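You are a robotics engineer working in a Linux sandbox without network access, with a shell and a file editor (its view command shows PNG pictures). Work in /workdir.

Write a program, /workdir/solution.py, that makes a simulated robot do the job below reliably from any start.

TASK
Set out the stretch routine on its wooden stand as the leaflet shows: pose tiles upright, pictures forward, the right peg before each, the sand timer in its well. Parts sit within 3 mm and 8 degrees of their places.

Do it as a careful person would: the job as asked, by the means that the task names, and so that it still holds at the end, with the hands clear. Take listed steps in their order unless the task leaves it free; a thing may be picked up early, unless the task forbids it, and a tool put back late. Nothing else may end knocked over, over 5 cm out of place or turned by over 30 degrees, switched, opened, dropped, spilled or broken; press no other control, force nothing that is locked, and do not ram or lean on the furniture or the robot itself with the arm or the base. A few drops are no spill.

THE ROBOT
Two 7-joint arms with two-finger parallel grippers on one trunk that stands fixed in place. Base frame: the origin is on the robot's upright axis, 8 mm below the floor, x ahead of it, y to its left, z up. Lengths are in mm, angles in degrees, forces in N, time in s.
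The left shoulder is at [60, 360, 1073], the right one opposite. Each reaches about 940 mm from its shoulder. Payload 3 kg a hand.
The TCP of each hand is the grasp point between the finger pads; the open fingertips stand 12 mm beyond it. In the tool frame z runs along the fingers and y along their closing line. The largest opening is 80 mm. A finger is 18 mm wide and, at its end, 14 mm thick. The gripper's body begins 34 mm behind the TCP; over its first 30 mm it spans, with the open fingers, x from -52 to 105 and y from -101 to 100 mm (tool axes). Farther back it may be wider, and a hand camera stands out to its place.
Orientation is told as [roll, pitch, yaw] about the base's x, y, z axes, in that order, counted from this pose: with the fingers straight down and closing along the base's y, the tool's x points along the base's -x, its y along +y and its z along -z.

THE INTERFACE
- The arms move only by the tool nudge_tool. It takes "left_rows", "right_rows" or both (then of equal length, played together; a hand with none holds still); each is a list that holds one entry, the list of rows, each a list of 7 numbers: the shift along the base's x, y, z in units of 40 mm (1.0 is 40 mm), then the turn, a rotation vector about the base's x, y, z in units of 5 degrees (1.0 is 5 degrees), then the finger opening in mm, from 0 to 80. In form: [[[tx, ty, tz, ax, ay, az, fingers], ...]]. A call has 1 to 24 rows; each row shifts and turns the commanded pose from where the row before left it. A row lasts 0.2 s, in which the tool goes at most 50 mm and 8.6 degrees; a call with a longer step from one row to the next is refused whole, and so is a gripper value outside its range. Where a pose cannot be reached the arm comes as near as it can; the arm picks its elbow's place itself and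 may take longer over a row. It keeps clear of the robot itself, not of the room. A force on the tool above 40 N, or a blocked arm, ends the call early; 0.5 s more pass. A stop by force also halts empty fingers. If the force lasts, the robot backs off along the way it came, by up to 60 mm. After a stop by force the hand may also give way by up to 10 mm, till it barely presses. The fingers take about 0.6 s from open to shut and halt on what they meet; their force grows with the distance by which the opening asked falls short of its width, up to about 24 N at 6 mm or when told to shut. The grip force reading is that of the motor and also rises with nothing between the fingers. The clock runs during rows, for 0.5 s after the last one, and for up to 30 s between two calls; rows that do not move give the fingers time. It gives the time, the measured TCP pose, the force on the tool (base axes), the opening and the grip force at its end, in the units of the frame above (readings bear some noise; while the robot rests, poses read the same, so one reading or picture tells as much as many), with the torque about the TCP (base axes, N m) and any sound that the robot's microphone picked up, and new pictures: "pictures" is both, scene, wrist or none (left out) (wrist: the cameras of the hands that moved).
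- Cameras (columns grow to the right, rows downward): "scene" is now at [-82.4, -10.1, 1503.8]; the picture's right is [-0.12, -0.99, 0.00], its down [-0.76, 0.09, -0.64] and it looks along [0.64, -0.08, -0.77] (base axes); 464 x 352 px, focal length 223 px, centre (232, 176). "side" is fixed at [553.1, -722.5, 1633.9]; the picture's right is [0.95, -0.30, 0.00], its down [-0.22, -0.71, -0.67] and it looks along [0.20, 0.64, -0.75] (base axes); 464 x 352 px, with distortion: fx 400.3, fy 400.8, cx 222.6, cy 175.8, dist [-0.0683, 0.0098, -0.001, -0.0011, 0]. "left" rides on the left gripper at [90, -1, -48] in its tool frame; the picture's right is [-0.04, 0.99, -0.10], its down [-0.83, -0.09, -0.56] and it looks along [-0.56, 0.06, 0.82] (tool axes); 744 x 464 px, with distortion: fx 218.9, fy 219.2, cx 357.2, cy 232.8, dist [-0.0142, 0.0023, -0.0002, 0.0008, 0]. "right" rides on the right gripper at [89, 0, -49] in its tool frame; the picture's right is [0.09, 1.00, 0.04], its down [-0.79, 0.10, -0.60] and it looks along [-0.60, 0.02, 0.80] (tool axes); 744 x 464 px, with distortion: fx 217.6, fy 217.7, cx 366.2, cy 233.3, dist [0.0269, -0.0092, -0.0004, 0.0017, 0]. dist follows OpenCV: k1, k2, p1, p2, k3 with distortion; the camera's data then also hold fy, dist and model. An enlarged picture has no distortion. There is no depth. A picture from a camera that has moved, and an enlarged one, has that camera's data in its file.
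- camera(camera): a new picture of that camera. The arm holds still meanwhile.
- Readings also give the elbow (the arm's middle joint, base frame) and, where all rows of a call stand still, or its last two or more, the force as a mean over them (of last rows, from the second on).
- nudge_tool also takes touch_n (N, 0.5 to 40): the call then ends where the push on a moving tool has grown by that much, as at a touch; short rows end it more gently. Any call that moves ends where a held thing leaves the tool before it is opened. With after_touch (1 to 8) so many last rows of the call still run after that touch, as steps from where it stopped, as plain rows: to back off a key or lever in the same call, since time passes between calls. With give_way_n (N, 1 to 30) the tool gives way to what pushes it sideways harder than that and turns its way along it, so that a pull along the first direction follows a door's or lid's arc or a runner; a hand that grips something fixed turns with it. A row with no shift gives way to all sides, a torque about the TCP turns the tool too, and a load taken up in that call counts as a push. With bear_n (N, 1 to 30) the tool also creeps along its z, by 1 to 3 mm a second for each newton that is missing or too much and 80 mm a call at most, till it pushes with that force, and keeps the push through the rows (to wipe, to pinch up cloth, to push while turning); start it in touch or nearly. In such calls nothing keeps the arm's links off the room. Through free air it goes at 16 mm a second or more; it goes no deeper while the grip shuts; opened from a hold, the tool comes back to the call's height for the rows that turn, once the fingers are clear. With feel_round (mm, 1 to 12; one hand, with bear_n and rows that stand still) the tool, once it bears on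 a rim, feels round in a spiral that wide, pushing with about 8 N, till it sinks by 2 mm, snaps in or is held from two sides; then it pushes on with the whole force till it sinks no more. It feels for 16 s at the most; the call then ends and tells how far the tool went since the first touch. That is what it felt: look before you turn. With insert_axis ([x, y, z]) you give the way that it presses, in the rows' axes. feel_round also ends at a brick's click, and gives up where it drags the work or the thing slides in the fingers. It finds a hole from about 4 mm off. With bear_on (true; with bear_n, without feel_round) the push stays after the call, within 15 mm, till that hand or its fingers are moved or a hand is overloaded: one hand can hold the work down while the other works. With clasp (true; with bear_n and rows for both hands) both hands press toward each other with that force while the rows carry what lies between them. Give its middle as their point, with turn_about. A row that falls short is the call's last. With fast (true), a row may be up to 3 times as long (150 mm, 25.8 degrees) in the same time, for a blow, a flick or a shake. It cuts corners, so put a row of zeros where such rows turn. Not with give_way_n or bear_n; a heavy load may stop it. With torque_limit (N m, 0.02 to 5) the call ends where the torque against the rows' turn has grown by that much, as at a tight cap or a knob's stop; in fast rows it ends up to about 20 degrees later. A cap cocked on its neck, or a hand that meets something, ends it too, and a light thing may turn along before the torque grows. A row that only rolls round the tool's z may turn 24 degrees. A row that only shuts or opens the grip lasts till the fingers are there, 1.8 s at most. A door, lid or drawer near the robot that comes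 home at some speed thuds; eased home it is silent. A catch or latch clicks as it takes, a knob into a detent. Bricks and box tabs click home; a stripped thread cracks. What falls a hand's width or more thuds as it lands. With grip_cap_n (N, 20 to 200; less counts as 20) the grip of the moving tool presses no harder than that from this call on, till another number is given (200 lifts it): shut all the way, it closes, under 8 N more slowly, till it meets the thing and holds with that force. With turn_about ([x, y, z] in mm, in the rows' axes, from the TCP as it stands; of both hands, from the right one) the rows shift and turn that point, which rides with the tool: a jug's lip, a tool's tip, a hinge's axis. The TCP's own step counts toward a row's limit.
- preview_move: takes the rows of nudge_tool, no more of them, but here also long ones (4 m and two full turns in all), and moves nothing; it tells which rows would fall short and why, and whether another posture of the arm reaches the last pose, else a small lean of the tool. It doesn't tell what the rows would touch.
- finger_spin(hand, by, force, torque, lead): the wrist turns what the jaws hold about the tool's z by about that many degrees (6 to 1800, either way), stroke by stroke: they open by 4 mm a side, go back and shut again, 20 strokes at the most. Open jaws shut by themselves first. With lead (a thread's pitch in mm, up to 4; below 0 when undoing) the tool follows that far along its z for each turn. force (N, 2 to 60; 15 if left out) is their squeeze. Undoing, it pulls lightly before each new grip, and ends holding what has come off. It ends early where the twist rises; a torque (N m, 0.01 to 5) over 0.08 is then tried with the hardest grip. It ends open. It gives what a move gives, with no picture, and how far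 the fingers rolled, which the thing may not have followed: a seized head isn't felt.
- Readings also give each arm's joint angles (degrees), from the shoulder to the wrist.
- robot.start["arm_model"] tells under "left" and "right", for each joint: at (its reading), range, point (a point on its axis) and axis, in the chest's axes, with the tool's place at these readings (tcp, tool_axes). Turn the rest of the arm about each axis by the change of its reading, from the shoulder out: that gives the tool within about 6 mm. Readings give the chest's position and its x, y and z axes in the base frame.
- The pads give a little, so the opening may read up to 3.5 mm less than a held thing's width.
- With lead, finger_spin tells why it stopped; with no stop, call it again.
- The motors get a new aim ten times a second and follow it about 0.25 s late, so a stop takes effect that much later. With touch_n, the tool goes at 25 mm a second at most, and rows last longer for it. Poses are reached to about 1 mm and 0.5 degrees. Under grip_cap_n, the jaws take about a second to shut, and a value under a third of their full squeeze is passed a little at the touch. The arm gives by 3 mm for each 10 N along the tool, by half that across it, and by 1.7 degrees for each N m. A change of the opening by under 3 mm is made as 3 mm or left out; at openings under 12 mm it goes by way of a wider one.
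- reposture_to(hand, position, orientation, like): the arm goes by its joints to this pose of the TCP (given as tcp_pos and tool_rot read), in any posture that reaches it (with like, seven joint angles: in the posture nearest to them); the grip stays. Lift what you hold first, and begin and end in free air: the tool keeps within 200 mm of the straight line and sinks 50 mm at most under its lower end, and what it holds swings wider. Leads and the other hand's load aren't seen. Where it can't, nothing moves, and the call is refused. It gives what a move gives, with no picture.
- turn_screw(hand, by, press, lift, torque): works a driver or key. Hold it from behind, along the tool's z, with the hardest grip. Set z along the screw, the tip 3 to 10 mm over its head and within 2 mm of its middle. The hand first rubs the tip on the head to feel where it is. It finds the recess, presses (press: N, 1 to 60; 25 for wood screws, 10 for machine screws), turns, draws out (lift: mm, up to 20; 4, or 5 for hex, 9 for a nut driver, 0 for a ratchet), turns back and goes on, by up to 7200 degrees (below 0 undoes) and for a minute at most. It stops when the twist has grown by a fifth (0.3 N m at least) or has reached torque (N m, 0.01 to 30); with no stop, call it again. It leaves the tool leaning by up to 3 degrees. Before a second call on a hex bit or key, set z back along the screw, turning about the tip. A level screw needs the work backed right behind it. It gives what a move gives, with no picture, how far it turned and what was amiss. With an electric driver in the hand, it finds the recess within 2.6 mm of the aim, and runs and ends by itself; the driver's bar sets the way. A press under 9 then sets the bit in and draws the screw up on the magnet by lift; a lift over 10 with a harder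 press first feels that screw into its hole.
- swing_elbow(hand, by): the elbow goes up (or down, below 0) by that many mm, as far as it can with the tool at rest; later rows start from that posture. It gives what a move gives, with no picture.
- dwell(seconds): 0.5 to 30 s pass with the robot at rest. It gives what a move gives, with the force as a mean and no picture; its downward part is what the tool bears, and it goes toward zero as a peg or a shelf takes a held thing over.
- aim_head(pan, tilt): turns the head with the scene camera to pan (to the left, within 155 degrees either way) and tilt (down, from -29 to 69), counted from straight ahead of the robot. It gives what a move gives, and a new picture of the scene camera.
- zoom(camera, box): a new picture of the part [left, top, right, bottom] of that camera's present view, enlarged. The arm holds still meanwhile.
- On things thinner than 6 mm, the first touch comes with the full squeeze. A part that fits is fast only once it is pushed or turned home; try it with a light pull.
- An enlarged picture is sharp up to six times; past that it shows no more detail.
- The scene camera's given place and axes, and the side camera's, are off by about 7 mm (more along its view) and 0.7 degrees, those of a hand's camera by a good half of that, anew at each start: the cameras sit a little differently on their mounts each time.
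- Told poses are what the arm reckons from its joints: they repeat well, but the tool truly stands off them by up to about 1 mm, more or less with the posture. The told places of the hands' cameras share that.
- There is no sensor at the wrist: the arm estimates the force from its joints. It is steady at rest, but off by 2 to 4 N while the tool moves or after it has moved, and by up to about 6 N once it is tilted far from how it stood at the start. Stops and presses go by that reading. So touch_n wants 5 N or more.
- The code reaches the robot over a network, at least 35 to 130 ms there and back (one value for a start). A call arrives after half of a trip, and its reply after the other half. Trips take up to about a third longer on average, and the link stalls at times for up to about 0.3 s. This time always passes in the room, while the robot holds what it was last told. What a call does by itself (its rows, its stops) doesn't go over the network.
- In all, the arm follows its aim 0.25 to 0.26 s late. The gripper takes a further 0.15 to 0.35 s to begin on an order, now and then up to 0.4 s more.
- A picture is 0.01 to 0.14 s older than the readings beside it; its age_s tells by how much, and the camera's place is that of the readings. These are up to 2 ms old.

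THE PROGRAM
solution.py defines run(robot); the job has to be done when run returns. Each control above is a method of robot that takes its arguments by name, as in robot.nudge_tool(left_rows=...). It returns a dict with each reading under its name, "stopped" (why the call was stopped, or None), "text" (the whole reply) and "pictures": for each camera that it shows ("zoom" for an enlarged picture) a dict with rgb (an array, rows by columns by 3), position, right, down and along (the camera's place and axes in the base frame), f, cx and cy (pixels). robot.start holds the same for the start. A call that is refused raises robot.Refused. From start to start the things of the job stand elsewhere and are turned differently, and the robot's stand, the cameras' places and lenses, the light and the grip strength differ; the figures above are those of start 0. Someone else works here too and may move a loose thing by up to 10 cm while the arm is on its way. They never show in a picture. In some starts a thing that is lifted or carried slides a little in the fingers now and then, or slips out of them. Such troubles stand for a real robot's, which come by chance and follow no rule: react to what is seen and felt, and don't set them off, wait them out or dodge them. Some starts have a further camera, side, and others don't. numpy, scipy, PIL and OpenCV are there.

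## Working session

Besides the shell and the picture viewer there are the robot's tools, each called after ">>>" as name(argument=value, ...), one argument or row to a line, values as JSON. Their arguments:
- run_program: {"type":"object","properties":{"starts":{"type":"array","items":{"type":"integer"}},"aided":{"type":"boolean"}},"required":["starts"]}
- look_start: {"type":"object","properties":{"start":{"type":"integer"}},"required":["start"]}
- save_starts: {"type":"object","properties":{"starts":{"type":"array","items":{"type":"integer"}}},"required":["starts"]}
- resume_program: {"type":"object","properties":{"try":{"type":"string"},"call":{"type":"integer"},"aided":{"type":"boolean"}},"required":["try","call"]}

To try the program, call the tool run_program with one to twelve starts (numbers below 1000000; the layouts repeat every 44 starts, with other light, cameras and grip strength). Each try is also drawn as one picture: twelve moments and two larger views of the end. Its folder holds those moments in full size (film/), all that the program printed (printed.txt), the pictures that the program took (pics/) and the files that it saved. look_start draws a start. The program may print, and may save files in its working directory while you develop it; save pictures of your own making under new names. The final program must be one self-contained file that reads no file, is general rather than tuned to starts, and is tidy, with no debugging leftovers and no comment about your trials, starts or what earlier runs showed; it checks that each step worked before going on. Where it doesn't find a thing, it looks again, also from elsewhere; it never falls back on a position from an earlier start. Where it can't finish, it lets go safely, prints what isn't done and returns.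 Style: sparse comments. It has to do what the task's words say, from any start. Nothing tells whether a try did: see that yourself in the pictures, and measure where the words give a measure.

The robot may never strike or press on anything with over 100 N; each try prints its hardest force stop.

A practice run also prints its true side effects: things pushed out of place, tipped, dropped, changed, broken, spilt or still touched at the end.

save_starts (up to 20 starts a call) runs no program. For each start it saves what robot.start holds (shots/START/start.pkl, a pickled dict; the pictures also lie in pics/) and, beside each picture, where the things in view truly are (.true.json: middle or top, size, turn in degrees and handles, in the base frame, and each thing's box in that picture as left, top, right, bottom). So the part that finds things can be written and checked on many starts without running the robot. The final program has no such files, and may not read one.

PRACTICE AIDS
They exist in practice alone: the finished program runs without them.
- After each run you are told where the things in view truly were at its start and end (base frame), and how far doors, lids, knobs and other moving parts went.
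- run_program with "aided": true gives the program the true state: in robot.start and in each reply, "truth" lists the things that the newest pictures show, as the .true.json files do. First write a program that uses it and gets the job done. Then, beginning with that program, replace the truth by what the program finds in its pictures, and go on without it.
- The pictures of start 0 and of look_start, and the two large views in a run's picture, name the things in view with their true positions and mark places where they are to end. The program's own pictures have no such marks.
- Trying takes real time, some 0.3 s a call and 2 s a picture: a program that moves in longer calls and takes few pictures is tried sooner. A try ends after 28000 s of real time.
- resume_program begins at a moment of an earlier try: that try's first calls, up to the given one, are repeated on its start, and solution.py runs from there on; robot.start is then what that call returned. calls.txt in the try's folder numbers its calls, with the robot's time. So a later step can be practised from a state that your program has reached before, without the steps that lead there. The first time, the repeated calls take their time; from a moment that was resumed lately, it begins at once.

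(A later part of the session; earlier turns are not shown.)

```bash
cd /workdir && cat src/c_view.py src/d_see.py
```

```text
# ---------------------------------------------------------------- pictures

class View:
    """A picture, freed of distortion."""

    def __init__(self, picture, camera):
        axes = np.array([picture['right'], picture['down'], picture['along']]).T
        self.told = pose(picture['position'], turn_of(axes))
        self.camera = camera
        self.focal = np.array([picture['f'], picture.get('fy', picture['f'])], np.float32)
        self.centre = np.array([picture['cx'], picture['cy']], np.float32) - 0.5
        self.rgb = np.asarray(picture['rgb'], np.float32)
        self.size = np.array(self.rgb.shape[1::-1])
        self.border = np.array([2, 2])
        if picture.get('dist') is not None:
            lens = np.eye(3)
            lens[[0, 1], [0, 1]], lens[:2, 2] = self.focal, self.centre
            maps = cv2.initUndistortRectifyMap(lens, np.array(picture['dist'], float), None, lens,
                                               tuple(self.size.tolist()), cv2.CV_32FC1)
            self.rgb = cv2.remap(self.rgb, *maps, cv2.INTER_CUBIC,
                                 borderMode=cv2.BORDER_REPLICATE).clip(0, 255)
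            source = np.stack(maps, -1)
            blank = np.argwhere(((source < 0) | (source > self.size - 1)).any(-1))[:, ::-1] / self.size
            self.border = 2 + self.size * np.minimum(blank, 1 - blank).min(1).max(initial=0)
        self.hand = []

    @property
    def pose(self):
        return self.told @ self.camera.mount

    def project(self, points):
        local = apply(inverse(self.pose).astype(points.dtype), points)
        return local[..., :2] / np.maximum(local[..., 2:], 1) * self.focal + self.centre

    def shows(self, pixels):
        return ((pixels > self.border) & (pixels < self.size - 1 - self.border)).all(-1)

    def mm_per_pixel(self, point):
        return (point - self.pose[:3, 3]) @ self.pose[:3, 2] / self.focal[0]

    def colours(self, pixels):
        return sample(self.rgb, pixels) / self.camera.grey

    def sees(self, points, blockers):
        """Which of the points lie in the picture with neither the hand nor a blocker before them."""
        eye = self.pose[:3, 3].astype(np.float32)
        rays = (points - eye).astype(np.float32)
        ranges = norm(rays)
        rays /= ranges[:, None]
        seen = self.shows(self.project(points))
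        for middle, half in self.hand + blockers:
            toward = (middle[:3, 3] - eye).astype(np.float32)
            grazing = toward @ toward - half @ half
            near = np.nonzero(seen & (rays @ toward > (grazing ** 0.5 if grazing > 0 else -1e9)))[0]
            if len(near):
                slowness = 1 / (middle[:3, :3].T @ rays[near].T + 1e-9)
                at = (toward @ middle[:3, :3])[:, None] * slowness
                spread = half[:, None] * abs(slowness)
                enter, leave = (at - spread).max(0), (at + spread).min(0)
                seen[near] = (enter > leave) | (leave < 0) | (enter > ranges[near] - 2)
        return seen


class Camera:
    """A camera with the correction of its told pose and the colour that the grey mat has in it."""

    def __init__(self, robot, name):
        self.robot, self.name = robot, name
        self.mount = np.eye(4)
        self.grey = np.ones(3, np.float32)

    def look(self):
        return View(self.robot.camera(camera=self.name)['pictures'][self.name], self)

    def zoom(self, view, points):
        """An enlarged picture of the points; view is what the camera shows at present."""
        pixels = view.project(points).clip(0, view.size)
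        half = max(np.ptp(pixels, axis=0) / view.size).clip(1 / 6, 1) * view.size / 2
        middle = ((pixels.min(0) + pixels.max(0)) / 2).clip(half, view.size - half)
        frame = np.r_[middle - half, middle + half].round().astype(int).tolist()
        enlarged = View(self.robot.zoom(camera=self.name, box=frame)['pictures']['zoom'], self)
        enlarged.hand = view.hand
        return enlarged


def sample(image, pixels):
    """Interpolated values of an image at any array of pixels."""
    flat = pixels.reshape(-1, 2).astype(np.float32)
    padded = np.pad(flat, ((0, 1024 - len(flat) % 1024), (0, 0))).reshape(-1, 1024, 2)
    values = cv2.remap(image, padded, None, cv2.INTER_LINEAR, borderMode=cv2.BORDER_REPLICATE)
    values = values.reshape((-1,) + image.shape[2:])[:len(flat)]
    return values.reshape(pixels.shape[:-1] + image.shape[2:])


def closed(image, size):
    return cv2.morphologyEx(image, cv2.MORPH_CLOSE, np.ones((int(size) | 1,) * 2, np.uint8))


def find_stand(view, middle, spread):
    """The stand's pose from its eight dark slots, searched round (x, y, z, yaw), or None."""
    warm = view.rgb[..., 0] - 0.4 * view.rgb[..., 2]
    warm = cv2.GaussianBlur(np.log(warm.clip(0) + 12), (0, 0), 0.7)
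    inner = np.array([(0, -18, 0), (0, -6, 0), (0, 6, 0), (0, 18, 0)])
    outer = np.array([(0, -36, 0), (-11, -6, 0), (11, 6, 0), (0, 34, 0)])
    points = (SLOTS[:, None] + np.stack([inner, outer])[:, None]).reshape(-1, 3)

    def rate(guesses):
        pixels = view.project(apply(level(*guesses.T).astype(np.float32), points))
        values = sample(warm, pixels).reshape(len(guesses), 2, 8, 4)
        contrast = (values[:, 1] - values[:, 0]).clip(-0.3, 0.6) / 0.6
        return (contrast.mean(2) + contrast.min(2)).mean(1) / 2

    step = np.array([6, 12, 25, 3.0])
    counts = np.ceil(np.array(spread) / step)
    guesses = grid(*[np.arange(-n, n + 1) for n in counts]) * step + middle
    for scale in (0.5, 0.25, 0.12, 0):
        scores = np.concatenate([rate(guesses[i:i + 8000]) for i in range(0, len(guesses), 8000)])
        best = guesses[np.argsort(-scores)[:60]]
        guesses = best.repeat(50, 0) + RANDOM.normal(size=(3000, 4)) * step * scale
        guesses = guesses.clip(np.subtract(middle, spread), np.add(middle, spread))
    return level(*np.median(best, axis=0)) if scores.max() > 0.45 else None


def find_digits(view, stand, blockers, within=8):
    """The pixels of the middles of the digits printed on the stand, by the digits' index."""
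    found, step = {}, 0.25
    side = np.arange(-within - 12, within + 12, step)
    patch = grid(side, side, [0]).reshape(len(side), len(side), 3)
    plane = patch + UP
    surroundings = apply(stand, (DIGITS[:, None] + grid((-7, 0, 7), (-5, 0, 5), [0])).reshape(-1, 3))
    for index in np.nonzero(view.sees(surroundings, blockers).reshape(8, -1).all(1))[0]:
        digit = DIGITS[index]
        pixels = view.project(apply(stand, patch + digit))
        grey = sample(view.rgb, pixels)[..., :2].mean(-1)
        dark = grey < 0.72 * closed(cv2.GaussianBlur(grey, (0, 0), 2), 7 / step)
        count, labels, stats, middles = cv2.connectedComponentsWithStats(dark.astype(np.uint8))
        for label in range(1, count):
            width, height = stats[label, 2:4] * step
            if not (7.5 < width < 12.5 and 12 < height < 16.5
                    and norm(middles[label] * step + side[0]) < within):
                continue
            away = cv2.distanceTransform((labels != label).astype(np.uint8), cv2.DIST_L2, 3) * step
            ink, ring = away < 1.5, (away >= 1.5) & (away < 3)
            wood = plane @ np.linalg.lstsq(plane[ring], grey[ring], rcond=None)[0]
            shade = 1 - grey / np.maximum(wood, 1)
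            if abs(shade[ring]).max() < 0.25 and view.shows(pixels[ring]).all():
                middle = np.average(patch[ink], 0, (shade[ink] - 0.05).clip(0))
                found[index] = view.project(apply(stand, middle + digit))
    return found


def digit_errors(view, digits, stand):
    points = apply(stand, DIGITS[list(digits)])
    errors = view.project(points) - np.array(list(digits.values()))
    return errors * view.mm_per_pixel(points)[:, None]


def fit_stand(view, digits, stand, trust):
    """The stand's pose by one view's digits; trust is how far (x, y, z, yaw) may be off."""
    def errors(change):
        return np.r_[digit_errors(view, digits, stand @ level(*change)).ravel() / 0.15,
                     change / trust]
    return stand @ level(*least_squares(errors, np.zeros(4), loss='soft_l1', f_scale=2).x)


def calibrate(sightings, mounts, stand):
    """Corrects the cameras' mounts, in place, so that all views agree; gives the stand's pose."""
    sightings = [(view, digits) for view, digits in sightings if len(digits) >= 2]

    def errors(values):
        changes = values[4:].reshape(-1, 6)
        for mount, change in zip(mounts, changes):
            mount[:] = pose(change[:3], change[3:])
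        out = [values[:4] / 100, (changes / (4, 4, 4, 0.4, 0.4, 0.4)).ravel()]
        for view, digits in sightings:
            off = digit_errors(view, digits, stand @ level(*values[:4]))
            # The arm's own error shifts all digits of a view alike, so their mean counts less.
            out += [(off - off.mean(0)).ravel() / 0.15, off.mean(0) / 0.3]
        return np.concatenate(out)
    values = least_squares(errors, np.zeros(4 + 6 * len(mounts)), loss='soft_l1', f_scale=2).x
    errors(values)
    return stand @ level(*values[:4])


def follow_stand(views, guesses, blockers):
    """The stand's pose, from the guess that leads to the most digits in their places."""
    results = []
    for stand in guesses:
        for within in (25, 8):
            sightings = [(view, find_digits(view, stand, blockers, within)) for view in views]
            stand = calibrate(sightings, [], stand)
        fitting = [index for view, digits in sightings if digits
                   for index, off in zip(digits, digit_errors(view, digits, stand)) if norm(off) < 2]
        results.append((len(fitting), stand))
        note('stand', len(fitting), len(set(fitting)), stand)
        if len(set(fitting)) > 6:
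            break
    return max(results, key=lambda result: result[0])[1]



# ---------------------------------------------------------------- seeing the parts

ON_A_TOP, ANYHOW = (3, 3, 0.01, 0.01, 0.01, 5), (3, 3, 2, 8, 8, 8)


def likeness(samples, colour):
    """How well each sample fits a named colour, from 0 to 1."""
    low, high = np.array(COLOURS[colour], np.float32).T
    hsv = cv2.cvtColor(np.pad(samples.reshape(1, -1, 3), ((0, 0), (1, 0), (0, 0))),
                       cv2.COLOR_RGB2HSV)[0, 1:]
    hsv[:, 0] = (hsv[:, 0] - low[0] + 180) % 360 + low[0] - 180 if low[0] > -180 else 0
    off = (hsv - hsv.clip(low, high)) / np.float32((6, 0.08, 0.17))
    return np.exp(-norm(off) ** 2 / 2).reshape(samples.shape[:-1])


class Outline:
    """The points that a view shows of a part's outline and of its top's rim, for many poses."""

    def __init__(self, part, poses, view, blockers, crease=0.55):
        kind, poses = part.kind, poses.astype(np.float32)
        points, first, second, middles = kind.edges
        eyes = np.einsum('nji,nj->ni', poses[:, :3, :3],
                         view.pose[:3, 3].astype(np.float32) - poses[:, :3, 3])
        # A face ranks 0 if it is turned away, and else the higher the more it looks up.
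        # A tile's face mirrors its surroundings at a grazing angle, so that counts as turned away.
        grazing = norm(eyes - kind.heart)[:, None] * (0.17 if kind is TILE else 0)
        ranks = np.array([(eyes @ normals.T > np.sum(normals * points, -1) + grazing)
                          * (2 + poses[:, 2, :3] @ normals.T) for normals in (first, second)])
        index, edge = np.nonzero(abs(ranks[0] - ranks[1]) > crease)
        sight = eyes[index] - points[edge]
        # The upper solid hides those points of the lower one whose line of sight meets its base.
        rise = (kind.heart[2] - kind.half[2] - points[edge, 2]) / np.maximum(sight[:, 2], 1e-3)
        covered = norm(points[edge, :2] + sight[:, :2] * rise[:, None]) < kind.half[0] + 0.3
        at = np.einsum('nij,nj->ni', poses[index, :3, :3], points[edge]) + poses[index, :3, 3]
        seen = view.sees(at, blockers) & ~(covered & kind.lower[edge])
        self.index, self.points, edge = index[seen], at[seen], edge[seen]
        ranks, turns = ranks[:, self.index, edge], poses[self.index, :3, :3]
        shown, other = np.where((ranks[0] > ranks[1])[:, None], (first[edge], second[edge]),
                                (second[edge], first[edge]))
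        outward = unit(np.cross(np.cross(shown, other), sight[seen]))
        self.outward = np.einsum('nij,nj->ni', turns, outward)
        self.pixels = view.project(self.points)
        self.per_mm = view.project(self.points + self.outward) - self.pixels
        inward = np.einsum('nij,nj->ni', turns, (middles - points)[edge])
        self.inner = view.project(self.points + 0.5 * inward)
        self.colour, self.steel = part.colour, kind.lower[edge] & (kind is PEG)
        upward = (ranks.max(0) - 2).clip(0)
        self.weight = (0.4 + 0.8 * upward) * np.where(kind.lower[edge], 0.5, 1)
        self.light = 1 - (1 - upward[:, None]) * SIDE_SHADE

    def likeness(self, samples):
        samples = samples / self.light.reshape((-1,) + (1,) * (samples.ndim - 2) + (3,))
        fit = likeness(samples, self.colour)
        fit[self.steel] = likeness(samples[self.steel], 'steel')
        return fit


def evidence(part, poses, views, blockers, slack=1.5):
    """For each pose, how much of the outline shows as an edge of the part's colour, of how much."""
    hits, counts = np.zeros((2, len(poses)))
    for view in views:
        outline = Outline(part, poses, view, blockers)
        step = outline.per_mm * np.maximum(slack, 1.5 / norm(outline.per_mm))[:, None]
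        inside, outside = view.colours(outline.pixels - step), view.colours(outline.pixels + step)
        ratio = np.log((inside + 0.1) / (outside + 0.1))
        contrast = norm(ratio - 0.7 * ratio.mean(1, keepdims=True)) ** 2
        fit = outline.likeness(inside) * (0.5 + 0.5 * outline.likeness(view.colours(outline.inner)))
        fit *= contrast / (contrast + 0.005)
        hits += np.bincount(outline.index, outline.weight * fit, len(poses))
        counts += np.bincount(outline.index, outline.weight, len(poses))
    return hits, counts


def rating(part, poses, views, blockers, slack=1.5):
    hits, counts = evidence(part, poses, views, blockers, slack)
    return hits / (counts + 10)


def edge_evidence(part, poses, view, blockers):
    """Like evidence, but for edges of any colour, as the hand's shadow changes the colours."""
    outline = Outline(part, poses, view, blockers, crease=0.2)
    blur = max(0.3 / view.mm_per_pixel(apply(poses[0], part.kind.heart)), 0.8)
    smooth = np.log(cv2.GaussianBlur(view.rgb, (0, 0), blur) + 10)
    step = blur * unit(outline.per_mm)

    def change(at, by):
        return norm(sample(smooth, outline.pixels + at + by) - sample(smooth, outline.pixels + at - by)) ** 2
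    beside = np.minimum(change(3 * step, step), change(-3 * step, step))
    fit = change(0, step)
    fit /= fit + 6 * change(0, step[:, ::-1] * (1, -1)) + 2 * beside + 0.003
    return np.bincount(outline.index, fit, len(poses)), np.bincount(outline.index, minlength=len(poses))


def refine(part, start, views, blockers, trust, axes=np.eye(4), reach=3):
    """Fits the outline to the pictures' edges. Trust is how far the part may have shifted along
    and turned about each of the axes."""
    pivot = pose(apply(start, part.kind.heart), turn_of(axes))
    change, current = np.zeros(6), start
    for span in np.geomspace(reach, 0.7, 6):
        normal, pull = np.diag(1 / np.square(trust)), -change / np.square(trust)
        for view in views:
            outline = Outline(part, current[None], view, blockers)
            pixel = 1 / norm(outline.per_mm)[:, None]
            shares = np.linspace(-1, 1, 31)
            offsets = shares * np.maximum(1.5 * span, 2.5 * pixel)
            width = np.maximum(0.8 * pixel, span / 8)
            deep, inside, outside, far = (
                view.colours(outline.pixels[:, None]
                             + outline.per_mm[:, None] * (offsets + by * width)[..., None])
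                for by in (-2.5, -1, 1, 2.5))
            edge = norm(inside - outside) / (0.2 + norm(inside).mean(1, keepdims=True))
            sides = (0.1 + outline.likeness(deep)) * (1 - 0.6 * outline.likeness(far))
            best = np.argmax(edge * sides * (1 - 0.8 * shares ** 2), 1)[:, None]
            peak = (edge + 1e-4) ** 2 * np.exp(
                -((offsets - np.take_along_axis(offsets, best, 1)) / (2.5 * width)) ** 2)
            off = np.sum(peak * offsets, 1) / np.sum(peak, 1)
            strength = np.take_along_axis(edge * sides, best, 1)[:, 0] ** 2
            noise = 0.3 + 0.5 * pixel[:, 0] + span / 4
            weight = strength / (strength + 0.03 ** 2) / (noise ** 2 + 3 * off ** 2)
            outward = outline.outward @ pivot[:3, :3]
            lever = apply(inverse(pivot), outline.points)
            slopes = np.c_[outward, np.radians(np.cross(lever, outward))]
            normal += slopes.T * weight @ slopes
            pull += slopes.T @ (weight * off)
        change += np.linalg.solve(normal, pull)
        current = pivot @ pose(change[:3], change[3:]) @ inverse(pivot) @ start
    return current


def certainty(part, poses, views, blockers):
    """How surely the part is at each of the poses, by both its colour and its edges."""
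    hits, counts = np.sum([edge_evidence(part, poses, view, blockers) for view in views], axis=0)
    return np.sqrt(rating(part, poses, views, blockers) * hits / (counts + 10))


def closeness(part, poses, view, blockers):
    """How well a picture from close by fits each of the poses; its edges count most."""
    hits, counts = edge_evidence(part, poses, view, blockers)
    return hits / (counts + 5) + 0.3 * rating(part, poses, [view], blockers, slack=1)


def leaders(points, scores, crowd, count):
    """The indices of the best points, with no more than a crowd of them close together."""
    chosen = []
    for index in np.argsort(-scores):
        if np.sum(norm(points[chosen] - points[index]) < 15) < crowd:
            chosen.append(index)
        if len(chosen) == count:
            break
    return np.array(chosen)


def search(part, spots, rest, tumbled, views, blockers):
    """The likeliest pose of a part that rests in a given way on one of the spots."""
    heart = apply(rest, part.kind.heart)
    hearts = spots + UP * (heart[2] + tumbled * RANDOM.uniform(0, 25, (len(spots), 1)))
    fits, counts = np.zeros((2, len(spots)))
    for view in views:
        seen = view.sees(hearts, blockers)
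        reach = part.kind.half[1] * 0.7 / view.mm_per_pixel(hearts[seen])[:, None, None]
        pixels = view.project(hearts[seen])[:, None] + reach * grid((-0.5, 0.5), (-0.5, 0.5))
        fits[seen] += likeness(view.colours(pixels), part.colour).mean(1)
        counts += seen
    chance = (fits / (counts + 0.5)) ** 6 + 1e-12
    hearts = hearts[RANDOM.choice(len(hearts), 5000, p=chance / chance.sum())]
    turns = pose(turn=tumbled * RANDOM.normal(0, 25, (len(hearts), 3)))
    turns = level(0, 0, 0, RANDOM.uniform(0, 360, len(hearts))) @ turns
    for spread in (3, 2, 1.2, 0.7, 0.4, 0):
        poses = pose(hearts) @ turns @ shifted(rest, -heart)
        scores = (rating(part, poses, views, blockers, slack=spread) if spread > 1.5
                  else certainty(part, poses, views, blockers))
        best = leaders(hearts, scores, 8, 40)
        parents = best.repeat(20)
        noise = spread * RANDOM.normal(size=(2, len(parents), 3))
        hearts = hearts[parents] + noise[0] * (1, 1, tumbled)
        turns = pose(turn=noise[1] * (tumbled, tumbled, 1) * 4) @ turns[parents]
    return poses[best[0]]
```

```bash
cd /workdir && cat src/d_leaflet.py src/e_scene.py src/dev_tail.py tmp/x_drop.py build.py ed.py
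```

```text
# ---------------------------------------------------------------- the leaflet

# Places on the leaflet are counted in columns and rows of its pictures.
CELLS = grid(range(2), range(4))[:, None, ::-1]
PEG_ICON = grid(np.linspace(-0.05, 0.05, 5), np.linspace(0.38, 0.46, 5))
TILE_FACE = grid([-4], np.arange(-23, 24, 2), np.arange(18, 69, 2))
CELL_FACE = (TILE_FACE[:, 1:] - (0, 44)) / (-64, -96.5)


def colour_patches(view, middle):
    """The middles of the patches that have a tile's colour and the size of a leaflet's picture."""
    samples = cv2.GaussianBlur(view.rgb, (0, 0), 1) / view.camera.grey / (1 - SIDE_SHADE / 3)
    fits = np.array([likeness(samples, colour) for colour in TILE_COLOURS])
    scale = view.mm_per_pixel(middle)
    for index, fit in enumerate(fits):
        mask = closed(((fits.argmax(0) == index) & (fit > 0.4)).astype(np.uint8), 14 / scale)
        mask = 1 - closed(1 - mask, 9 / scale)
        for contour in cv2.findContours(mask, cv2.RETR_LIST, cv2.CHAIN_APPROX_SIMPLE)[0]:
            centre, sides, _ = cv2.minAreaRect(contour)
            if (35 < min(sides) * scale and max(sides) * scale < 110
                    and cv2.contourArea(contour) > 0.5 * np.prod(sides)):
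                yield centre


def whiteness(samples):
    """How much whiter each sample of a face is than that face's own colour, from 0 to 1."""
    ground = np.percentile(samples, 35, axis=0)
    return ((samples.min(-1) - ground.min()) / (0.5 * ground.max() + 0.05)).clip(0, 1)


def read_leaflet(view, middle):
    """The tile's colour, its figure and the peg's colour for each of the places, or None."""
    centres = np.float32(sorted(colour_patches(view, middle)))
    best, routine = 0.4, None
    for four, columns in itertools.product(itertools.combinations(centres, 4),
                                           itertools.combinations(range(4), 2)):
        corners = [corner for pair in (four[:2], four[2:])
                   for corner in sorted(pair, key=lambda centre: centre[1])]
        warp = cv2.getPerspectiveTransform(np.float32(grid(columns, (0, 1))), np.array(corners))
        misses = norm(cv2.perspectiveTransform(CELLS, warp) - centres).min(1)
        if np.sum(misses * view.mm_per_pixel(middle) < 8) < 6:
            continue
        faces, icons = (view.colours(cv2.perspectiveTransform(CELLS + spots, warp))
                        / (1 - SIDE_SHADE / 3) for spots in (CELL_FACE, PEG_ICON))
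        tile_fits = np.array([likeness(faces, colour).mean(1) for colour in TILE_COLOURS]).T
        peg_fits = np.array([likeness(icons, colour).mean(1) for colour in PEG_COLOURS]).T
        places, tiles = linear_sum_assignment(-tile_fits)
        score = tile_fits[places, tiles].mean() * peg_fits.max(1).mean()
        if score > best:
            best, routine = score, [(TILE_COLOURS[tile], whiteness(face), PEG_COLOURS[peg])
                                    for tile, face, peg in zip(tiles, faces, peg_fits.argmax(1))]
    return routine


def right_way_round(part, guess, views, blockers):
    """Of the poses that give the same outline, the one that the picture or the sand agrees with."""
    if part.kind is PEG:
        return guess
    middle = pose(part.kind.corners.mean(0))
    turns = pose(turn=[(0, 0, 0), (180, 0, 0), (0, 0, 180), (0, 180, 0)])
    poses = guess @ middle @ turns @ inverse(middle)
    scores = 0.02 * poses[:, 2, 2] + (0.08, 0, 0, 0)
    for index, frame in enumerate(poses):
        points = apply(frame, TILE_FACE if part.kind is TILE else SAND)
        votes, weights = 0, 0
        for view in views:
            seen = view.sees(points, blockers)
            if part.kind is TIMER:
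                seen &= view.sees(points, placed(TIMER.boxes, frame))
                weight = seen.mean()
                vote = np.sum(likeness(view.colours(view.project(points[seen])), 'sand') - 0.3)
                vote /= max(seen.sum(), 1)
            else:
                frontal = unit(frame[:3, 3] - view.pose[:3, 3]) @ frame[:3, 0]
                if frontal < 0.15 or seen.mean() < 0.2:
                    continue
                spread = np.cov(part.figure[seen], whiteness(view.colours(view.project(points[seen]))))
                weight = frontal * seen.mean() * spread[0, 0] / part.figure.var()
                vote = spread[0, 1] / np.sqrt((spread[0, 0] + 0.005) * (spread[1, 1] + 0.005)) - 0.3
            votes, weights = votes + weight * vote, weights + weight
        scores[index] += votes / (weights + 0.15)
    note('round', str(part), scores)
    return poses[scores.argmax()]


# ---------------------------------------------------------------- what is where

@dataclass(frozen=True)
class Seat:
    """A place for a part on a fixture: in a socket of some depth, or resting on its top."""
    kind: Kind
    fixture: Part
    rim: tuple
    depth: float = 0
    yaw: float = 0
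    rest: int = 0

    @property
    def pose(self):
        return (self.fixture.pose @ level(*self.rim, self.yaw) @ pose(-self.depth * UP)
                @ self.kind.rests[self.rest])

    def misfit(self, frame):
        """How many mm and degrees a part at this pose is off the seat."""
        off = inverse(self.pose) @ frame
        middle = self.kind.corners.mean(0)
        turn = norm(turn_of(off)) if self.kind is TILE else angle(off[:3, 2], UP)
        return np.array([norm(apply(off, middle) - middle), turn])


class Scene:
    def __init__(self, stand):
        self.mat, self.stand = Part(MAT, 'grey', stand), Part(STAND, 'wood', stand)
        self.racks = [Part(RACK, 'wood', stand @ pose((0, y, 0))) for y in (252, -252)]
        self.strip = Part(STRIP, 'wood', stand @ pose((-105, 0, 0)))
        self.fixtures = [self.mat, self.stand, *self.racks, self.strip]
        self.parts = []
        self.sockets = {
            TILE: [Seat(TILE, self.stand, tuple(rim), 16) for rim in SLOTS]
            + [Seat(TILE, rack, (x, 0, 12), 9) for rack in self.racks for x in (-93, -31, 31, 93)],
            PEG: [Seat(PEG, self.stand, tuple(rim), 14) for rim in HOLES]
            + [Seat(PEG, self.strip, (0, y, 18), 14) for y in range(-147, 148, 42)],
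            TIMER: [Seat(TIMER, self.stand, tuple(WELL), 16)]}

    def others(self, without=None):
        return [solid for part in self.parts if part is not without for solid in part.boxes]

    def solids(self, without=None):
        return self.others(without) + [solid for part in self.fixtures if part is not without
                                       for solid in part.boxes]

    def furniture(self):
        return placed(OTHER_THINGS, self.mat.pose) + [solid for part in self.fixtures
                                                      for solid in part.boxes]

    def is_free(self, seat, part):
        return not touching(placed(part.kind.boxes, seat.pose), self.others(part), within=5)

    def socket_of(self, part, within=8):
        return next((seat for seat in self.sockets[part.kind]
                     if part.pose is not None and seat.misfit(part.pose)[0] < within), None)

    def stopovers(self, part, choice=2):
        """The seats where a part can be put down to grip it anew: none, the sockets, or all."""
        kind, seats = part.kind, []
        if choice > 0:
            seats += [replace(seat, yaw=yaw) for seat in self.sockets[kind]
                      for yaw in ((0, 180) if kind is TILE else (0,))]
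        if choice > 1:
            tops = [(self.mat, (-51, y, 0)) for y in (-120, -40, 40, 120)]
            tops += [(rack, (x, 0, 12)) for rack in self.racks for x in (-62, 0)]
            tops += [(self.stand, (86, -150, 52))]
            seats += [Seat(kind, fixture, rim, 0, yaw, rest) for fixture, rim in tops
                      for rest in kind.steady for yaw in range(0, 360, 45 if rest in (1, 2) else 90)]
        return [seat for seat in seats if self.is_free(seat, part)]

    def spots(self):
        """Points all over the tops of the fixtures and of the table round them."""
        spots = apply(self.mat.pose, grid(np.arange(-230, 260, 3), np.arange(-420, 420, 3), [-60]))
        for fixture in self.fixtures:
            for middle, half in fixture.boxes:
                over = (abs(apply(inverse(middle), spots)) < half)[:, :2].all(1)
                spots[over, 2] = spots[over, 2].clip(middle[2, 3] + half[2])
        return spots

    def move(self, fixture, new):
        """Notes a fixture's new pose; the parts in its sockets go along."""
        for part in self.parts:
            if (seat := self.socket_of(part)) and seat.fixture is fixture:
                part.pose = new @ inverse(fixture.pose) @ part.pose
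        fixture.pose = new

    def consider(self, part, guesses, views, least):
        """Takes the part to be at the best of the guesses, if the views bear that out.

        It stays level unless the views clearly show that it leans or stands proud.
        """
        blockers = self.solids(part)
        poses = np.array([refine(part, guess, views, blockers, trust)
                          for trust in (ON_A_TOP, ANYHOW) for guess in guesses])
        scores = certainty(part, poses, views, blockers)
        scores[len(guesses):] -= 0.06
        scores[gaps(poses, part.kind.boxes, self.others(part), within=-4)[0]] = 0
        note('try', str(part), scores)
        if scores.max() > least:
            part.pose = right_way_round(part, poses[scores.argmax()], views, blockers)
            part.certainty = scores.max()

    def find_in_sockets(self, views, least):
        guesses, near = [], pose(grid((0, -2, 2), (0, -2, 2), [0]))
        for part in self.missing():
            seats = self.sockets[part.kind]
            poses = np.concatenate([seat.pose @ near for seat in seats])
            ratings = rating(part, poses, views, self.solids()).reshape(len(seats), -1)
            guesses += [(scores.max(), part, seat, seat.pose @ near[scores.argmax()])
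                        for seat, scores in zip(seats, ratings)]
        for score, part, seat, guess in 2 * sorted(guesses, key=lambda guess: -guess[0]):
            if score > 0.35 and part.pose is None and self.is_free(seat, part):
                self.consider(part, [guess], views, least)

    def find(self, views, least):
        """Finds all parts anew: where they were or in a socket, else anywhere."""
        for part in self.parts:
            seated, before = self.socket_of(part), part.pose
            part.pose, part.certainty = None, 0
            if before is not None:
                self.consider(part, [before], views, 0.4 if seated else least)
        self.find_in_sockets(views, least - 0.03)
        for tumbled, within in ((False, np.inf), (True, np.inf), (True, 35)):
            for part in self.parts:
                if part.certainty < 0.6 and not self.socket_of(part, within=2.5):
                    spots = self.spots()
                    if part.pose is not None:
                        spots = spots[norm((spots - apply(part.pose, part.kind.heart))[:, :2]) < within]
                    guesses = [search(part, spots, rest, tumbled, views, self.solids(part))
                               for rest in part.kind.rests[:4]]
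                    self.consider(part, guesses, views, max(least, part.certainty + 0.05 * tumbled))

    def missing(self):
        return [part for part in self.parts if part.pose is None]


NOTES = []
def note(*a):
    import copy
    NOTES.append((len(LOG) - 1,) + copy.deepcopy(a))
_run = run
def run(robot):
    import pickle, time, traceback
    log = []
    def slim(r):
        d = {k: v for k, v in r.items() if k not in ('pictures',)}
        d['pictures'] = {c: {k: v for k, v in p.items() if k != 'rgb'} for c, p in (r.get('pictures') or {}).items()}
        return d
    class Rec:
        Refused = robot.Refused
        start = robot.start
        def __getattr__(self, name):
            def call(**kw):
                t = time.time()
                if len(log) > 1500: raise RuntimeError('too many calls')
                try:
                    r = getattr(robot, name)(**kw)
                except robot.Refused as e:
                    log.append((name, kw, {'refused': str(e)}, 0)); print('REFUSED', name, e); raise
                log.append((name, kw, slim(r), time.time() - t))
                return r
            return call
    log.append(('start', {}, slim(robot.start), 0))
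    globals()['LOG'] = log
    t0 = time.time()
    try:
        _run(Rec())
    except Exception:
        print('CRASH', traceback.format_exc())
    finally:
        pickle.dump(log, open('log.pkl', 'wb'))
        if 'NOTES' in globals(): pickle.dump(NOTES, open('notes.pkl', 'wb'))
        print('real', round(time.time() - t0), 'in calls', round(sum(l[3] for l in log)), 'cpu', round(time.process_time()))


_line_up = Job.line_up
def line_up(self, arm, seat, spin):
    if not hasattr(self, 'dice'):
        self.dice, self.drops = np.random.default_rng(int(abs(self.robot.start['left_tcp_pos'][0]) * 10)), 0
    if self.dice.random() < (0.25 if arm.part.kind is not PEG else 0.15) and self.drops < 4:
        self.drops += 1
        tool = seat.pose @ spin @ inverse(arm.held)
        path = arm.path(self.low_way(arm, shifted(tool, (seat.depth + 20) * UP)))
        dist = norm(np.array(path)[:, :3, 3] - arm.taken[:3, 3])
        k = max(1, min(np.argmax(dist >= min(self.dice.uniform(35, 130), dist.max())) - 1, len(path) - 2))
        arm.play(path[:k])
        note('dropping', str(arm.part))
        opening, part, arm.part = arm.opening, arm.part, None
        arm.opening = min(opening + 16, 80)
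        arm.play(path[k:k + 3])
        arm.opening, arm.part = opening, part
        arm.play([arm.aim] * 2)
    return _line_up(self, arm, seat, spin)
Job.line_up = line_up
import sys,re
ORDER='a_base b_parts c_view d_see d_leaflet e_scene f_arm g_plan h_job'.split()
if __name__=='__main__':
    s=''.join(open(f'src/{f}.py').read() for f in ORDER)
    if sys.argv[1:]==['final']:
        s=''.join(l for l in s.splitlines(True) if not l.strip().startswith('note(') and not l.rstrip().endswith('# dev'))
    else:
        s+=''.join(open(f).read() for f in sys.argv[1:])+open('src/dev_tail.py').read()
    compile(s,'s','exec'); open('solution.py','w').write(s); print(len(s.splitlines()),'lines')
def sub(f,a,b):
    f=f'src/{f}.py'; s=open(f).read()
    assert s.count(a)==1,(f,s.count(a),a[:60])
    open(f,'w').write(s.replace(a,b))
def block(f,a,z,b):
    """replace from a up to (not including) z"""
    f=f'src/{f}.py'; s=open(f).read()
    assert s.count(a)==1,(f,s.count(a),a[:60])
    i=s.index(a); j=s.index(z,i+1) if z else len(s)
    open(f,'w').write(s[:i]+b+s[j:])
```

```bash
cd /workdir && cat tmp/t_step.py tmp/t_rec2.py rv.py; ls runs | tail -15
```

```text
import sys; sys.path.insert(0,'.'); sys.path.insert(0,'tmp')
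import t_plan
from t_plan import *
src(vars(t_plan),'h_job'); Job=t_plan.Job
class Mock(Job):
    def take(s,m): return True
    def put(s,m):
        c,seat,spin=s.planner.put(m,m.held,m.onward)
        assert np.isfinite(c)
        goal=list(s.goals).index(seat)%8+1 if seat in s.goals and s.goals[seat]==m.part.colour else seat.fixture.kind.name[:3]+str(seat.rest)
        s.out.append(f"{m.part.colour[:3]}{m.part.kind.name[0].upper()}{m.arm.name[0]}{angle(m.tool[:3,2],-UP):.0f}>{goal}:{m.cost:.1f}"); m.part.pose=seat.pose@spin
    def survey(s,retry): pass
    def slide_stand(s,h,by):
        ends=shifted(s.holder(h).pose@GRIPS[TILE].poses,by*s.scene.stand.pose[:3,0])
        m=s.planner.best_grip(s.holder(h),np.array([a.strain(ends) for a in s.arms]))
        s.out.append(f'SLIDE{by:.0f}:{m.cost:.1f}'); s.scene.move(s.scene.stand,s.scene.stand.pose@pose((by,0,0)))
def mock(st):
    sc,arms=setup(st); j=Mock(arms[0].robot); j.arms=arms; j.scene=sc; j.planner=Planner(sc,arms,j.mishaps); j.out=[]
    j.goals={**dict(zip(sc.sockets[TILE],TILE_COLOURS)),**dict(zip(sc.sockets[PEG],'rwwbbrwr')),sc.sockets[TIMER][0]:'white'}
    return j
def finish(j):
    n=0
    while n<60 and j.step(): n+=1
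    return n
if __name__=='__main__':
  for st in map(int,sys.argv[1:]):
    j=mock(st); t0=time.time(); n=finish(j)
    print(st,round(time.time()-t0),n,*j.out,'OPEN' if j.open_goals() else '',flush=True)
import sys; sys.path.insert(0,'.'); sys.path.insert(0,'tmp')
from drops import *
from multiprocessing import Pool
CASES=pickle.load(open('tmp/drops_one.pkl','rb'))+pickle.load(open('tmp/drops_straight.pkl','rb'))
def mdrag(s,m):
    s.setbacks[m.part]+=1; s.mishaps.append((m.arm,m.tool,1))
    s.out.append(f"{m.part.colour[:3]}{m.part.kind.name[0].upper()}DRAG{m.drag[:2].round()}:{m.cost:.1f}")
    m.part.pose=shifted(m.part.pose,m.drag+UP*(1+np.ptp(apply(m.part.pose,m.part.kind.corners)[:,2])-2*m.part.kind.half[0]))
    for p,P in zip(s.scene.parts,drop(s.scene,m.part,np.zeros(3),np.random.default_rng(0))): p.pose=P
Mock.drag=mdrag
def load_case(n):
    st,i,stand,poses=CASES[n][:4]; j=mock(st); j.scene.stand.pose=stand
    for p,P in zip(j.scene.parts,poses): p.pose=P
    return j,j.scene.parts[i]
def where(n):
    c=CASES[n]; k={'tile':TILE,'peg':PEG,'sand timer':TIMER}[c[5]]
    return apply(inverse(c[4])@c[3][c[1]],k.heart)
def one(n):
    j,p=load_case(n); L=inverse(j.scene.mat.pose)@p.pose; h=apply(L,p.kind.heart)
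    desc=f'{n} s{CASES[n][0]} {p.kind.name} at {h.round()} X{apply(p.pose,p.kind.heart)[0]:.0f} up {L[2,:3].round(1)}'
    if h[2]<-30: return p.kind.name,'floor',desc,0
    if j.scene.socket_of(p): return p.kind.name,'socket',desc,0
    t=time.time(); finish(j)
    return p.kind.name,'open' if j.open_goals() else 'ok',desc+' '+' '.join(o for o in j.out if o.startswith(p.colour[:3]+p.kind.name[0].upper()))[-110:]+f' open {len(j.open_goals())}',time.time()-t
if __name__=='__main__':
    ids=[n for n in range(len(CASES)) for x,y,z in [where(n)] if eval(sys.argv[1])]
    with Pool(2) as P: res=P.map(one,ids,1)
    import collections; print(sorted(collections.Counter(r[:2] for r in res).items()),'max t',max(r[3] for r in res))
    pickle.dump(dict(zip(ids,res)),open('tmp/rec.pkl','wb'))
    for r in sorted(res):
        if (r[1]=='open' or 'DRAG' in r[2]) and 'v' in sys.argv: print(r[1],r[2])
from data import *
import build
def note(*a): pass
src(globals(),*build.ORDER)
class Run:
    def __init__(s,run):
        s.log,s.pics=load(run); s.N=pickle.load(open(f'runs/{run}/notes.pkl','rb'))
        c=[n for n in s.N if n[1]=='calibrated'][0]; s.stand=c[2]; s.C={}
        for k,(m,g) in c[3].items():
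            s.C[k]=Camera(None,k); s.C[k].mount=m; s.C[k].grey=g
    def view(s,call):
        p=[p for p in s.pics if p['call']==call][0]; v=View(rgb(p),s.C[p['cam']]); n=p['cam']; v.pic=p
        if n!='scene':
            r=p['reply']; T=pose(r[n+'_tcp_pos'],Rotation.from_euler('xyz',r[n+'_tool_rot'],degrees=True).as_rotvec(degrees=True))@TOOL_DOWN
            v.hand=placed(finger_boxes(r[n+'_width']+4)+PALM_BOXES[:2],T); v.tool=T
        return v
    def notes(s,tag,lo=0,hi=9999): return [n for n in s.N if n[1]==tag and lo<=n[0]<=hi]
def part_of(name):
    c,k=name.split(' ',1); return Part({'tile':TILE,'peg':PEG,'sand timer':TIMER}[k],c)
def plot(x,Y,lo,hi,w=700,h=300,title=''):
    im=np.full((h,w,3),255,np.uint8); rng=np.random.default_rng(0)
    X=lambda a:(np.asarray(a)-x[0])/(x[-1]-x[0])*(w-1); Yy=lambda a:(hi-np.asarray(a))/(hi-lo)*(h-1)
    for g in np.arange(np.ceil(lo*10),hi*10)/10: cv2.line(im,(0,int(Yy(g))),(w,int(Yy(g))),(220,220,220)); cv2.putText(im,'%.1f'%g,(0,int(Yy(g))),0,.35,(0,0,0))
    for y in Y: cv2.polylines(im,[np.int32(np.c_[X(x),Yy(np.nan_to_num(y))]*8)],False,tuple(int(c) for c in rng.integers(0,200,3)),1,cv2.LINE_AA,3)
    cv2.putText(im,title,(40,15),0,.5,(0,0,0)); return im
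def survey_of(R,c):
    S=R.notes('survey',c,c)[-1][2]; sc=Scene(R.stand)
    for f,(n,P) in zip(sc.fixtures,S[17:]): f.pose=P
    for n,P in S[:17]: p=part_of(n); p.pose=P; sc.parts.append(p)
    V=[R.view(p['call']) for p in R.pics if c-25<p['call']<=c and (p['cam']!='scene' or p['zoom'])][-8:]
    return sc,V
015_start12
015_start14
015_start3
015_start5
015_start6
016_start44
016_start46
016_start48
016_start51
016_start52
016_start53
016_start57
016_start60
016_start61
016_start62
```

```bash
cd /workdir && for r in 008 009 010 011 012 013 014 015 016; do echo "== $r: $(ls -d runs/${r}_* 2>/dev/null| wc -l) runs"; cat runs/${r}_*/printed.txt 2>/dev/null | grep -v '^real' | sed -E 's/(pink|orange|yellow|green|teal|blue|purple|grey|red|white|black) //' | cut -c1-70 | sort | uniq -c | sort -rn | head -7; done; cat summ.py; cat notes.py; cat tmp/t21.py
```

```text
== 008: 10 runs
      1 wrist [816.84895424 -51.84548452 802.45508367]
      1 wrist [786.97314484  47.86119379 812.21108512]
      1 wrist [759.4479724   60.90230267 820.86236082]
      1 wrist [749.18856471 -89.3951748  804.67494827]
      1 wrist [747.97779921 108.81741282 810.        ]
      1 wrist [734.9166066  -44.15782368 798.50559838]
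      1 wrist [734.25986386 -10.31544052 804.03901978]
== 009: 2 runs
     16 not done: the peg is not in its place
      9 not done: the tile is not in its place
      4 the tile does not go into its place
      3 the left arm did not get there: out of reach
      2 not done: the sand timer is not in its place
== 010: 1 runs
      1 ['stopped', 'text', 'time_s', 'left_tcp_pos', 'left_tool_rot', 'left_f
      1 [ 0  0 -6] {} [-0.2 -0.1 -5.7] [0.2, 50.2, 175.7] [-0.7, -0.1, 2.1] [-
      1 [ 0  0 -1] {} [-0.5  0.4 -8.2] [0.2, 50.8, 175.5] [-3.4, -2.6, 17.7] [
      1 [ 0  0 -1] {} [-0.5  0.3 -8.2] [0.3, 50.8, 175.6] [-3.2, -2.3, 16.0] [
      1 [ 0  0 -1] {} [-0.5  0.3 -8.2] [0.1, 50.9, 175.4] [-3.8, -2.9, 19.3] [
      1 [ 0  0 -1] {} [-0.5  0.2 -8.1] [0.3, 50.7, 175.6] [-3.0, -1.9, 14.1] [
      1 [ 0  0 -1] {} [-0.5  0.1 -8.1] [0.3, 50.6, 175.7] [-2.5, -1.5, 12.5] [
== 011: 1 runs
      5 
      3 [{'name': 'down dog pose tile', 'centre': [691.0, 82.0, 858.0], 'size'
      3 [{'name': 'down dog pose tile', 'centre': [691.0, 81.0, 858.0], 'size'
      1 stopped in row 2 (right hand): it sank and bears again, or is held fro
      1 597.2 [0 0 0] {'bear_n': 10, 'feel_round': 6, 'insert_axis': [0, 0, -1
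      1 579.8 [-6.3  7.   8.7] {} [ -4.7  -3.  -11.8] [-0.7, 50.7, 173.0] [-0.
      1 578.1 [0 0 0] {'bear_n': 10, 'feel_round': 6, 'insert_axis': [0, 0, -1
== 012: 3 runs
      7 not done: the peg is not in its place
      4 the peg did not stay where it was put
      2 the peg does not go into its place
      1 the sand timer did not stay where it was put
      1 the hand met something on its way to the sand timer
      1 the fingers did not get hold of the sand timer
      1 not done: the sand timer is not in its place
== 013: 6 runs
      5 the tile has slipped out of the fingers
      2 not done: the tile is not in its place
== 014: 8 runs
     30 the tile has slipped out of the fingers
     27 the peg has slipped out of the fingers
      6 the hand met something on its way to the tile
      4 the peg does not seem to be where it was
      3 the tile does not go into its seat
      3 not done: the tile is not in its place
      2 the sand timer does not seem to be where it was
== 015: 8 runs
      5 the tile has slipped out of the fingers
      4 the peg does not seem to be where it was
      2 the tile does not seem to be where it was
      2 the sand timer does not seem to be where it was
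      1 the tile met something above its seat
      1 the sand timer has slipped out of the fingers
      1 the peg has slipped out of the fingers
== 016: 10 runs
     38 the tile has slipped out of the fingers
      5 the peg has slipped out of the fingers
      4 the tile does not seem to be where it was
      4 not done: the tile is not in its place
      3 the tile does not go into its seat
      3 the tile could not be lifted safely
      1 the sand timer has slipped out of the fingers
import sys
from rv import *
def summ(run,everything=False):
    R=Run(run); print('==',run); line=''
    def out(l):
        if everything or any(k in l for k in('SLIDE','ERR','FAIL','!','UNREACH','missing [\'','PECK','slid')): print(l)
    for n in R.N:
        t=n[1]
        if t=='move':
            out(line); lean=angle(n[6][:3,2],-UP)
            line=f'{n[0]} {n[2]} c{n[3]:.1f} {n[4][0]} w{n[5]} l{lean:.0f} ->{n[7].split()[1]}'
        if t=='gripped': line+=f' g({n[3]:.0f},{n[4]:.1f})'
        if t=='hold':
            v=[p for p in R.pics if p['call']<=n[0] and not p['zoom']][-1]; T=v['reply'].get('truth')
            if norm(n[4][[0,2]])>(4.5 if 'tile' in n[2] else 2.1): line+=f' SLIDE@{n[0]}{n[4].round(1)}'
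            if T:
                off,tt=truth_off(globals(),part_of(n[2]),T,n[3])
                if off is not None and 2.2<norm(off)<28: line+=f' ERR@{n[0]}{off.round(1)}'
        if t=='lower': line+=f' {"PECK" if n[2] or n[3] else ""}{n[4]:.0f}'
        if t=='put': line+=' ok' if n[3] else ' FAIL'
        if t=='slid': line+=f' slid {n[2]:.0f} short {n[3]:.1f} F{n[4]}'
        if t=='drag': out(line); line=f'{n[0]} !DRAG {n[2]} c{n[3]:.1f} {n[4][0]} by {n[6][:2].round()}'
        if t in('pressed','dragged'): line+=f' {t} {n[2]:.1f} F{n[3].round()}'
        if t=='stand' and n[3]<7: line+=f' !stand{n[2]},{n[3]}'
        if t=='regrip': line+=' !STUCK' if n[2:] and n[2] else ' !REGRIP'
        if t=='dropping': line+=' (drop)'
        if t=='unreachable': line+=' UNREACH'
        if t=='trouble': line+=f' !{n[0]} {n[2]}'
        if t=='survey': line+=f' [survey {n[0]} missing {[a for a,P in n[2] if P is None]}]'
    out(line)
for r in sys.argv[1:]:
    if r!='all': summ(r,'all' in sys.argv)
import sys,pickle,numpy as np
from scipy.spatial.transform import Rotation as R
np.set_printoptions(precision=1,suppress=True,linewidth=200)
def f(a):
    if isinstance(a,np.ndarray) and a.shape==(4,4):
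        return '<%s %s>'%(a[:3,3],R.from_matrix(a[:3,:3]).as_euler('xyz',degrees=True))
    if isinstance(a,(float,np.floating)): return '%.2f'%a
    if isinstance(a,(list,tuple)): return '['+' '.join(f(x) for x in a)+']'
    if isinstance(a,dict): return '{'+' '.join(str(k)+':'+f(v) for k,v in a.items())+'}'
    return str(a)
if __name__=='__main__':
    run=sys.argv[1]; lo,hi=int(sys.argv[2]),int(sys.argv[3]); tags=sys.argv[4:]
    N=pickle.load(open(f'runs/{run}/notes.pkl','rb'))
    import re
    for n in N:
        if lo<=n[0]<=hi and (n[1] in tags if tags else n[1] not in('try','search','round','there','survey','calibrated')):
            print(re.sub(r'\s+',' ',' '.join(f(x) for x in n)).replace('[ ','['))
import sys; sys.path.insert(0,'.')
from rv import *
R=Run(sys.argv[1]); last={}
for i,l in enumerate(R.log):
    for t in l[2].get('truth') or []:
        if t['name'].startswith(tuple(sys.argv[2:])):
            c=np.array(t['centre'])
            if t['name'] not in last or norm(c-last[t['name']])>2.5:
                print(i,l[2].get('time_s'),t['name'],c,t['yaw'],t['tilt']); last[t['name']]=c
```

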